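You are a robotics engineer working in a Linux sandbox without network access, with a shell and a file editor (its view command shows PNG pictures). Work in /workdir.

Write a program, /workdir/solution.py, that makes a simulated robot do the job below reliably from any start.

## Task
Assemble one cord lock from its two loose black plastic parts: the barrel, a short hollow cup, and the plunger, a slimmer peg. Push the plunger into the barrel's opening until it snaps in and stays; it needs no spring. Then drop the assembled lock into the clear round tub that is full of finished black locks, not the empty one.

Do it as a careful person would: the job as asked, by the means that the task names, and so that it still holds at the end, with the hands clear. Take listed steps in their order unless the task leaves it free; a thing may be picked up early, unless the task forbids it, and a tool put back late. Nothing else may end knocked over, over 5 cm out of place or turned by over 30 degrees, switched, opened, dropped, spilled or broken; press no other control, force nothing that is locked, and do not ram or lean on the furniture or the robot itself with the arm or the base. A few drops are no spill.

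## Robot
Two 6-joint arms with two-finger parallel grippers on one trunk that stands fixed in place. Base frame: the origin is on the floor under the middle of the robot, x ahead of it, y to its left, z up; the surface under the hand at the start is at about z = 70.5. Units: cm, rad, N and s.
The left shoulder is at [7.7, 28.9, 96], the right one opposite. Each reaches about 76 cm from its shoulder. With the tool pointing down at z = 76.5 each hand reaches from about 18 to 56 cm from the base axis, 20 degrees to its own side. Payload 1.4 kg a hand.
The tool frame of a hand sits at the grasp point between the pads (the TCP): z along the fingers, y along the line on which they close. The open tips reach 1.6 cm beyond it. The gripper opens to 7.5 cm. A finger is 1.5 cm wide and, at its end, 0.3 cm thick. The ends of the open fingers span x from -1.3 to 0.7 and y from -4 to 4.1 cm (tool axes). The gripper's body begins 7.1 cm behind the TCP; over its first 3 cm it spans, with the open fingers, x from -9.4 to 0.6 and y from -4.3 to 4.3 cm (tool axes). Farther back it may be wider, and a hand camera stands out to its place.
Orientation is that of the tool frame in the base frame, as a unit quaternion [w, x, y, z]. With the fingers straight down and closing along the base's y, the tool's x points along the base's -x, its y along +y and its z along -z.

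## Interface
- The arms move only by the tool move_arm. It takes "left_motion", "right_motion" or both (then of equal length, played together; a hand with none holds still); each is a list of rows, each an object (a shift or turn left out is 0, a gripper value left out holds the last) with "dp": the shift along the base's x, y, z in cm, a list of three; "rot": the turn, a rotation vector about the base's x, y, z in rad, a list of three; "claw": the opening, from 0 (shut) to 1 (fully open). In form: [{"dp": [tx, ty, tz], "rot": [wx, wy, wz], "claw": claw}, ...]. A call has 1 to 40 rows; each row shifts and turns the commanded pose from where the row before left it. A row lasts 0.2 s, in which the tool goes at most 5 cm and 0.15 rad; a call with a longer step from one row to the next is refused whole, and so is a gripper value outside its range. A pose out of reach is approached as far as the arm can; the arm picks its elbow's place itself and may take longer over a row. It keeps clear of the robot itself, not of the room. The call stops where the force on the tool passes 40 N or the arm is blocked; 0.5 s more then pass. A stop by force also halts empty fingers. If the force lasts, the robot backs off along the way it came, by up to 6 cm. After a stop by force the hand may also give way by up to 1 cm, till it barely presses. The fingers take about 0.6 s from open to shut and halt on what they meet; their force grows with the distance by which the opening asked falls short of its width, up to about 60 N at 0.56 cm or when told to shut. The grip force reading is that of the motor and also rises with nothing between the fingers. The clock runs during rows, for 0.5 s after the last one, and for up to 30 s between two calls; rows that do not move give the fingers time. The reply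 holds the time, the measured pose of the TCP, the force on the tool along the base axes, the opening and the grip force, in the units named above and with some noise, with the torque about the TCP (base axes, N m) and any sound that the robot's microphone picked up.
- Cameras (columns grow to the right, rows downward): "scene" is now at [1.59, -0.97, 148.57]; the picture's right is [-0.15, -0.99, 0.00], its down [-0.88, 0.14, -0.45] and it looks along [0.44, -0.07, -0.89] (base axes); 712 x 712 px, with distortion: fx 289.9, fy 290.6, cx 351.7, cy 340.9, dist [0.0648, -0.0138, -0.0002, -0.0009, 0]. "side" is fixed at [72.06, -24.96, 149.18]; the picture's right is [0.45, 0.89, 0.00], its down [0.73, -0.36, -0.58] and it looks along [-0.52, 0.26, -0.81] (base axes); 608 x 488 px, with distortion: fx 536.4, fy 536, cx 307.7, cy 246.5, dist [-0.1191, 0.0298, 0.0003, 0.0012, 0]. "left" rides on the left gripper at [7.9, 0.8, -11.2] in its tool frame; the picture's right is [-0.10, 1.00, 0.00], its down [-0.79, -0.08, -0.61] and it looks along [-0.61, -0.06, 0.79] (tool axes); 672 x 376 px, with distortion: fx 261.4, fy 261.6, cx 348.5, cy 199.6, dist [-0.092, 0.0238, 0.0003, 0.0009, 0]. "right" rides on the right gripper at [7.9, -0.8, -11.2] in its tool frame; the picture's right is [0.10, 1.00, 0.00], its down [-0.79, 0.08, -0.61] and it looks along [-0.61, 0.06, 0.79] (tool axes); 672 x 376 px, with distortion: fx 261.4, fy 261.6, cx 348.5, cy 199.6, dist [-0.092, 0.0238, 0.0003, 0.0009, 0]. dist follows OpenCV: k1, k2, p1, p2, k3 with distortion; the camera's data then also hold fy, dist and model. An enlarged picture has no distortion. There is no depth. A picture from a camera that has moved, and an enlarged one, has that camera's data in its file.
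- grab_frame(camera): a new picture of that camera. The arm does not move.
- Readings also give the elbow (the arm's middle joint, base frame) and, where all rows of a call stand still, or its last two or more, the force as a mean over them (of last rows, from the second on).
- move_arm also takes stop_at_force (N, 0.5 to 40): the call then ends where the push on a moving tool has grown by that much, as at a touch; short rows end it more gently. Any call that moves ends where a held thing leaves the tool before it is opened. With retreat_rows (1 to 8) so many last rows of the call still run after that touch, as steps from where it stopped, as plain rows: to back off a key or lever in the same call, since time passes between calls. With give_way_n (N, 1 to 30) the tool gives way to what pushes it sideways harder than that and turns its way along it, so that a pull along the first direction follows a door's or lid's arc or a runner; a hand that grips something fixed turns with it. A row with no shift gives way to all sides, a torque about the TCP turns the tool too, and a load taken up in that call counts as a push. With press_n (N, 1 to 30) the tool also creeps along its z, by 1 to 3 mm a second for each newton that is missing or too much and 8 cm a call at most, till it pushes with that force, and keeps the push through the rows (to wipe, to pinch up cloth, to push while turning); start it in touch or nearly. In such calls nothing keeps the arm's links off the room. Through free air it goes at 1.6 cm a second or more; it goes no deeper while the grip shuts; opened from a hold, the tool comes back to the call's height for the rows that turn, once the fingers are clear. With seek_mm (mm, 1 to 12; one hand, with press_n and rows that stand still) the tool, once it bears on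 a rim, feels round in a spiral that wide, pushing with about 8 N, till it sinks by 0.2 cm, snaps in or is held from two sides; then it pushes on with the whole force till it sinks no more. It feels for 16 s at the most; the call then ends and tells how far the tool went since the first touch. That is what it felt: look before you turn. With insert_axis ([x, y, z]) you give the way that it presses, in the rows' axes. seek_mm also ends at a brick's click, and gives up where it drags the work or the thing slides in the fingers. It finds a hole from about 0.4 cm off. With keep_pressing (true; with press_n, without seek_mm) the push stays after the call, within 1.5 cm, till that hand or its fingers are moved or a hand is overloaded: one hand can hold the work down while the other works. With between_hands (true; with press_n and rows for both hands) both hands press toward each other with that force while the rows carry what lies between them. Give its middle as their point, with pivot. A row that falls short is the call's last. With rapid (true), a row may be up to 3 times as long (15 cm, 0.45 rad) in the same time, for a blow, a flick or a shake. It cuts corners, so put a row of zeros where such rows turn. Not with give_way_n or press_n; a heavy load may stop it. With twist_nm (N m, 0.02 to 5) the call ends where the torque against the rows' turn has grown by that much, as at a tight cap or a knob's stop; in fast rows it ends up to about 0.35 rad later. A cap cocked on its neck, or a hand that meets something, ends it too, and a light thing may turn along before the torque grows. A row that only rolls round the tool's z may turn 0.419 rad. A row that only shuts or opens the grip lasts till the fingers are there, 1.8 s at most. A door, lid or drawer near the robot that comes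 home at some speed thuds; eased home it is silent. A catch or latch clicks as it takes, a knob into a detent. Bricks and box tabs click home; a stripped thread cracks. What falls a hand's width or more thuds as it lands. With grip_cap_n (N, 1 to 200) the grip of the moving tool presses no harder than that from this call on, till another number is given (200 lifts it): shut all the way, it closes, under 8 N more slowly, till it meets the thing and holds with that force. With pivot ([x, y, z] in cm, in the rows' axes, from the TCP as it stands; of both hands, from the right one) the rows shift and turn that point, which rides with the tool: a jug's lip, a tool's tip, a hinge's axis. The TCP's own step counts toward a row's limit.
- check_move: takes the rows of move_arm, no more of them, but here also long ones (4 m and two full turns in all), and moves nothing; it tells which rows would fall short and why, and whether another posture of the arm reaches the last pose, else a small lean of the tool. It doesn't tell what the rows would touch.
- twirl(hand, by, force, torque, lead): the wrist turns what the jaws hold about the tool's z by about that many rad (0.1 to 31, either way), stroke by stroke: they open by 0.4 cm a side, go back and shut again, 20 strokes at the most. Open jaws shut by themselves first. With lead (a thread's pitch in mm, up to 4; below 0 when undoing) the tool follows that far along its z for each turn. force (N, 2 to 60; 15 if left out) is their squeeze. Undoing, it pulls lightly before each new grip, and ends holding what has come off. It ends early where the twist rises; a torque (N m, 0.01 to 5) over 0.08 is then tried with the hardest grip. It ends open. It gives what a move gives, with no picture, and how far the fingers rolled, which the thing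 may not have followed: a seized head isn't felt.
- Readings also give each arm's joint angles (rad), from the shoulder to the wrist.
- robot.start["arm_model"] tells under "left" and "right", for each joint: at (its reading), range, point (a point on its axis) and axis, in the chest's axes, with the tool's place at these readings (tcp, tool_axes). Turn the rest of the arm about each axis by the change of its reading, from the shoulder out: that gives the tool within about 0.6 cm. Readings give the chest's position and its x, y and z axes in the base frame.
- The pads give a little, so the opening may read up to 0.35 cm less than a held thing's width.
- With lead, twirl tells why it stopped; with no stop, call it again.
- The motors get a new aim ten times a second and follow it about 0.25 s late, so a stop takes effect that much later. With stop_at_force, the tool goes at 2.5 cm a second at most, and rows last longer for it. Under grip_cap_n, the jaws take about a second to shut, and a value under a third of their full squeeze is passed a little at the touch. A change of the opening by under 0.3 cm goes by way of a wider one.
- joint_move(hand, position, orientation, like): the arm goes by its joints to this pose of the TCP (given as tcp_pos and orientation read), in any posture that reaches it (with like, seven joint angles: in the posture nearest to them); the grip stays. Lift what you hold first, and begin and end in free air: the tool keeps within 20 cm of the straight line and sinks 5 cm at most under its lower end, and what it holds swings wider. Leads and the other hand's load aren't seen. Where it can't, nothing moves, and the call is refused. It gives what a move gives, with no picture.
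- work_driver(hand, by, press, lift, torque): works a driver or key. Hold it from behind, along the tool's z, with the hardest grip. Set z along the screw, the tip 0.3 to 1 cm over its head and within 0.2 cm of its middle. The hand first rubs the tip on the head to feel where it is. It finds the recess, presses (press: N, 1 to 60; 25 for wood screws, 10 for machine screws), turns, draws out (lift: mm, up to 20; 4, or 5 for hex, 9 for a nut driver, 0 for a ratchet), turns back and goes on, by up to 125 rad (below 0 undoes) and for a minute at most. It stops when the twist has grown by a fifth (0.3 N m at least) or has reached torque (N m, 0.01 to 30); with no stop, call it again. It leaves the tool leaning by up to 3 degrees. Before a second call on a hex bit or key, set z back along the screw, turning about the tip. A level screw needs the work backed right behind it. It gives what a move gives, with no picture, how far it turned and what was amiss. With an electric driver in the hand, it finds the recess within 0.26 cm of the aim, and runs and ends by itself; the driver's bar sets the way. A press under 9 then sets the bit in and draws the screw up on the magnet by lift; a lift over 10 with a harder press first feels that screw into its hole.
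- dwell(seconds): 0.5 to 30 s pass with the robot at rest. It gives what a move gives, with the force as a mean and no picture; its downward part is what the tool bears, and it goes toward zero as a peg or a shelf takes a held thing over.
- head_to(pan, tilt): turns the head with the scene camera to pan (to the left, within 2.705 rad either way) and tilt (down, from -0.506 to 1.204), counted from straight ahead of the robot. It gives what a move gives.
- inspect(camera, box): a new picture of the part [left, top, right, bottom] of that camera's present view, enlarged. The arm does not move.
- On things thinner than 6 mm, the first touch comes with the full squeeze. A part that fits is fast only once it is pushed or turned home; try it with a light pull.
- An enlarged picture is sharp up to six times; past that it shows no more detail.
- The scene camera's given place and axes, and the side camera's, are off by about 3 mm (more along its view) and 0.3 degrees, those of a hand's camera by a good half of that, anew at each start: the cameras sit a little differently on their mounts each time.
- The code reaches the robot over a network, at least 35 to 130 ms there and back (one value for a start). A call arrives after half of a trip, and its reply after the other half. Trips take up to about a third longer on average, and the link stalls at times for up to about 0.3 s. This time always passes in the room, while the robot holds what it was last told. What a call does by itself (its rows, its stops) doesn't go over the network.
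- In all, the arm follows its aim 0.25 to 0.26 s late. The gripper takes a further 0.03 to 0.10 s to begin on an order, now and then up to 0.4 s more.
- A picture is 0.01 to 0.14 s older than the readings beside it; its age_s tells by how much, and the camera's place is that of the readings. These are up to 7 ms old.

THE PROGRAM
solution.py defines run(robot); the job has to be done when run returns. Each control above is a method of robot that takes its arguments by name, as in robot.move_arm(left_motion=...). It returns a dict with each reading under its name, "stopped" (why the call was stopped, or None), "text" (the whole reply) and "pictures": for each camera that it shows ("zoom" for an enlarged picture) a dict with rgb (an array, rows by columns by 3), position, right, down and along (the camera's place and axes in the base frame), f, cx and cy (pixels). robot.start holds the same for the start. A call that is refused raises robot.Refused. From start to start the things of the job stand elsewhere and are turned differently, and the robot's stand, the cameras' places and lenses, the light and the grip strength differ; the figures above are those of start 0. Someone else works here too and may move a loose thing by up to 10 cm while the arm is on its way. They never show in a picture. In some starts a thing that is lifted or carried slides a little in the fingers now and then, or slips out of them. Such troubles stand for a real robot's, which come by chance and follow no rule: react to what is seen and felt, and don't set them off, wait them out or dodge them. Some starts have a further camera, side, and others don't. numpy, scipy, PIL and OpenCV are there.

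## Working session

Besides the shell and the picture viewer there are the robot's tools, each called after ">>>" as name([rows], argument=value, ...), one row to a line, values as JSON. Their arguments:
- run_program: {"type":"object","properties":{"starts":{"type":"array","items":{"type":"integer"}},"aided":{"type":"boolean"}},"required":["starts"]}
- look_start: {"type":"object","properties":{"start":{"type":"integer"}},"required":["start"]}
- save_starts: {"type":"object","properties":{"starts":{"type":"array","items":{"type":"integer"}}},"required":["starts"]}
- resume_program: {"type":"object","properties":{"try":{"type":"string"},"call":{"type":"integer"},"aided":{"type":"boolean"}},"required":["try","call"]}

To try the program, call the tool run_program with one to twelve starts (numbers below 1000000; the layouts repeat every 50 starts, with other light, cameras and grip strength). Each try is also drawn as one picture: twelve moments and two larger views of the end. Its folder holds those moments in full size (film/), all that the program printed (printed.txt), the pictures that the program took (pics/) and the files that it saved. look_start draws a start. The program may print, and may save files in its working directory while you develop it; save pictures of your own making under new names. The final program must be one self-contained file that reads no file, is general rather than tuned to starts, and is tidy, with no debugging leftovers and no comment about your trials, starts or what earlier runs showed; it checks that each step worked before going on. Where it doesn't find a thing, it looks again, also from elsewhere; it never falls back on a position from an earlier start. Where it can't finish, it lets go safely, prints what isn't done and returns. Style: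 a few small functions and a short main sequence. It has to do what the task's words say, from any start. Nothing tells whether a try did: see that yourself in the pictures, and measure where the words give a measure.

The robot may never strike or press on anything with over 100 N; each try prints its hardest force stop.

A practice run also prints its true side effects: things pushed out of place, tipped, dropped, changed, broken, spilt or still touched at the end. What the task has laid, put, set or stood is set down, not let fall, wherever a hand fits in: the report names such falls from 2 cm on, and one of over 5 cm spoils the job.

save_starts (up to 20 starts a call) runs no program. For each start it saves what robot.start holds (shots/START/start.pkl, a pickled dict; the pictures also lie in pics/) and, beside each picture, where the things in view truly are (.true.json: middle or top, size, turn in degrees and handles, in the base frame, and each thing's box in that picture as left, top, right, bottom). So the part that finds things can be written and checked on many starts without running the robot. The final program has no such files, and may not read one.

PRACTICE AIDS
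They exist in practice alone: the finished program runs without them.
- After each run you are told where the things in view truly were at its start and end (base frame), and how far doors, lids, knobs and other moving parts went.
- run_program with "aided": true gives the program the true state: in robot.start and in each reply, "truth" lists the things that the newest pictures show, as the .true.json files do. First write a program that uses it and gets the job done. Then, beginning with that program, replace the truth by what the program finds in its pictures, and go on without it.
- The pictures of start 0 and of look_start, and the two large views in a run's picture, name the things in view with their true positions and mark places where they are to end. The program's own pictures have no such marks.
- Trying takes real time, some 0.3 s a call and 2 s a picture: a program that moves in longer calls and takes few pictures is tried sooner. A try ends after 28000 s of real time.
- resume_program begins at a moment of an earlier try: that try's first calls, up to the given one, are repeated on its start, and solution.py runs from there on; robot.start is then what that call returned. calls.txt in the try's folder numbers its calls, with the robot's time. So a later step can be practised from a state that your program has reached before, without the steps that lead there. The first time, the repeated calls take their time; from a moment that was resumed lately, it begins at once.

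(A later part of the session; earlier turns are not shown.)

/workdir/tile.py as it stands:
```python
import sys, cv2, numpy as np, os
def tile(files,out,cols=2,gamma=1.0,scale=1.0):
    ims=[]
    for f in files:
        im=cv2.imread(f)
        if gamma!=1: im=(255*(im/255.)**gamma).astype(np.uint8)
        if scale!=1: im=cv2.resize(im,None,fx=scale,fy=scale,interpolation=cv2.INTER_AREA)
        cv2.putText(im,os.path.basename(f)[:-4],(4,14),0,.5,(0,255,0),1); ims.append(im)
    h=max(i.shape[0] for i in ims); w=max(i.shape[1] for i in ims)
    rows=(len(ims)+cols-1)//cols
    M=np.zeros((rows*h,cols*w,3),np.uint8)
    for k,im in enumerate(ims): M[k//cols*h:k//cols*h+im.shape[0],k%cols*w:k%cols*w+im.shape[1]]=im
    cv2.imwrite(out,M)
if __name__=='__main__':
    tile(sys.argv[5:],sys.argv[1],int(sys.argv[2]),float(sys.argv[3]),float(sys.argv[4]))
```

```bash
cd /workdir && cmp solution.py final_v2.py && cat > fin.py <<'EOF'
import glob,json,cv2,numpy as np,sys
def load(j,size):
    im=cv2.imread(j[:-5]+'.png'); im=(255*(im/255.)**.55).astype(np.uint8); return cv2.resize(im,size,interpolation=cv2.INTER_AREA)
T=[]
for d in sorted(sum([glob.glob('runs/%s_start*'%r) for r in sys.argv[1:]],[])):
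    J=sorted(glob.glob(d+'/pics/*_zoom.json'))
    hand=[j for j in J if json.load(open(j))['position'][2]<120]
    head=[j for j in J if json.load(open(j))['position'][2]>120]
    im=np.hstack([load(hand[-2],(268,150)),load(head[-2],(150,150))]); cv2.putText(im,d[-4:],(3,14),0,.5,(255,0,0),2); T.append(im)
while len(T)%4: T.append(T[0]*0)
cv2.imwrite('v/a.png',np.vstack([np.hstack(T[i:i+4]) for i in range(0,len(T),4)]))
EOF
python3 fin.py 083 087; ls runs/087_start8020/pics | grep zoom.png | tr '\n' ' '; echo; ls runs/087_start8022/pics | grep zoom.png | head -30 | tr '\n' ' '
```

```text
005_zoom.png 008_zoom.png 011_zoom.png 014_zoom.png 017_zoom.png 022_zoom.png 026_zoom.png 027_zoom.png 029_zoom.png 033_zoom.png 042_zoom.png 048_zoom.png 068_zoom.png 072_zoom.png 091_zoom.png 099_zoom.png 108_zoom.png 111_zoom.png 112_zoom.png 113_zoom.png 118_zoom.png 119_zoom.png 120_zoom.png 122_zoom.png 126_zoom.png 130_zoom.png 135_zoom.png 142_zoom.png 145_zoom.png 151_zoom.png 154_zoom.png 163_zoom.png 167_zoom.png 171_zoom.png 174_zoom.png 
005_zoom.png 008_zoom.png 011_zoom.png 014_zoom.png 017_zoom.png 024_zoom.png 027_zoom.png 031_zoom.png 032_zoom.png 034_zoom.png 037_zoom.png 045_zoom.png 048_zoom.png 051_zoom.png 054_zoom.png 059_zoom.png 062_zoom.png 065_zoom.png 068_zoom.png 073_zoom.png 076_zoom.png 078_zoom.png 082_zoom.png 091_zoom.png 109_zoom.png 152_zoom.png 154_zoom.png 157_zoom.png 160_zoom.png 164_zoom.png 
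```

View /workdir/v/a.png

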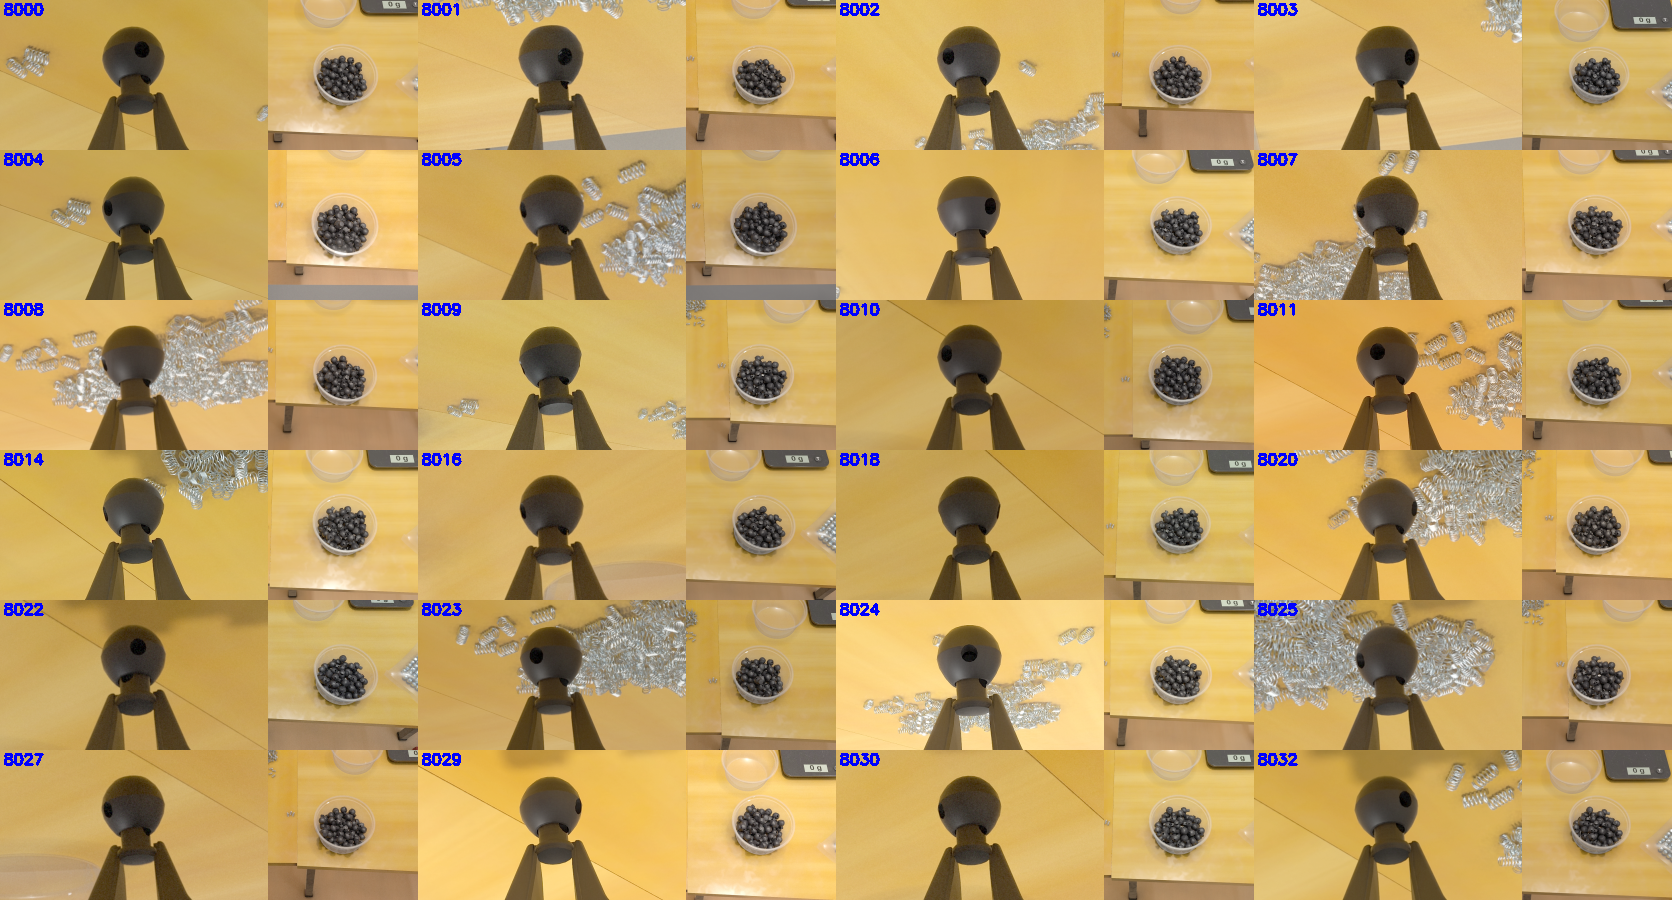

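```bash
cd /workdir && P=runs/087_start8020/pics; Q=runs/087_start8022/pics; python3 tile.py v/a.png 4 0.6 0.5 $P/072_zoom.png $P/091_zoom.png $P/099_zoom.png $P/108_zoom.png $P/111_zoom.png $P/112_zoom.png $P/113_zoom.png $P/122_zoom.png $Q/031_zoom.png $Q/032_zoom.png $Q/034_zoom.png $Q/037_zoom.png $Q/048_zoom.png $Q/051_zoom.png $Q/062_zoom.png $Q/065_zoom.png; sed -n 18,42p runs/087_start8022/calls.txt | tr '\n' ';'
```

```text
18 30.4 s move_arm;19 31.1 s move_arm;20 31.2 s inspect;21 32.2 s move_arm;22 32.9 s move_arm;23 33.0 s inspect;24 35.0 s move_arm;25 36.5 s move_arm;26 36.5 s inspect;27 36.6 s inspect;28 39.1 s move_arm;29 39.1 s inspect;30 48.5 s move_arm;31 48.6 s inspect;32 51.9 s move_arm;33 53.9 s move_arm;34 55.4 s move_arm;35 60.8 s move_arm;36 60.9 s grab_frame;37 61.0 s inspect;38 68.5 s move_arm;39 68.5 s inspect;40 76.4 s move_arm;41 76.5 s inspect;42 77.8 s move_arm;
```

View /workdir/v/a.png

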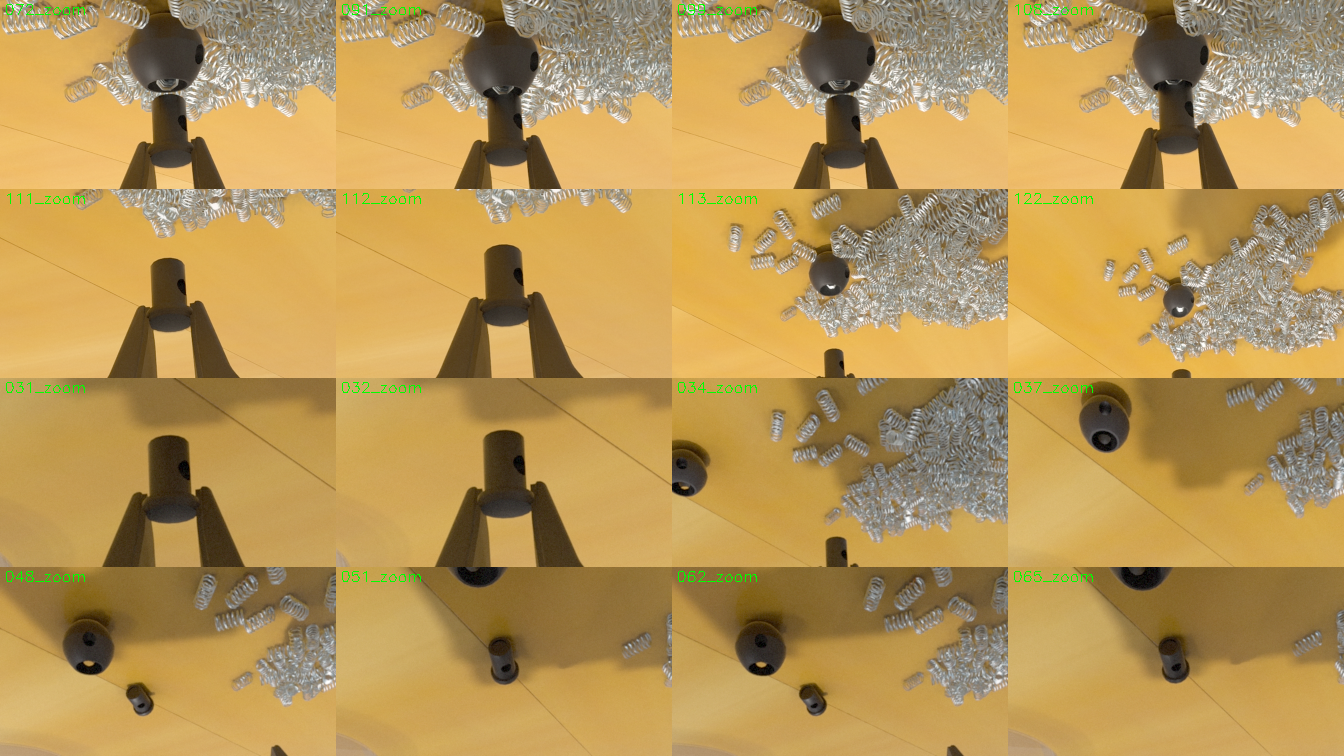

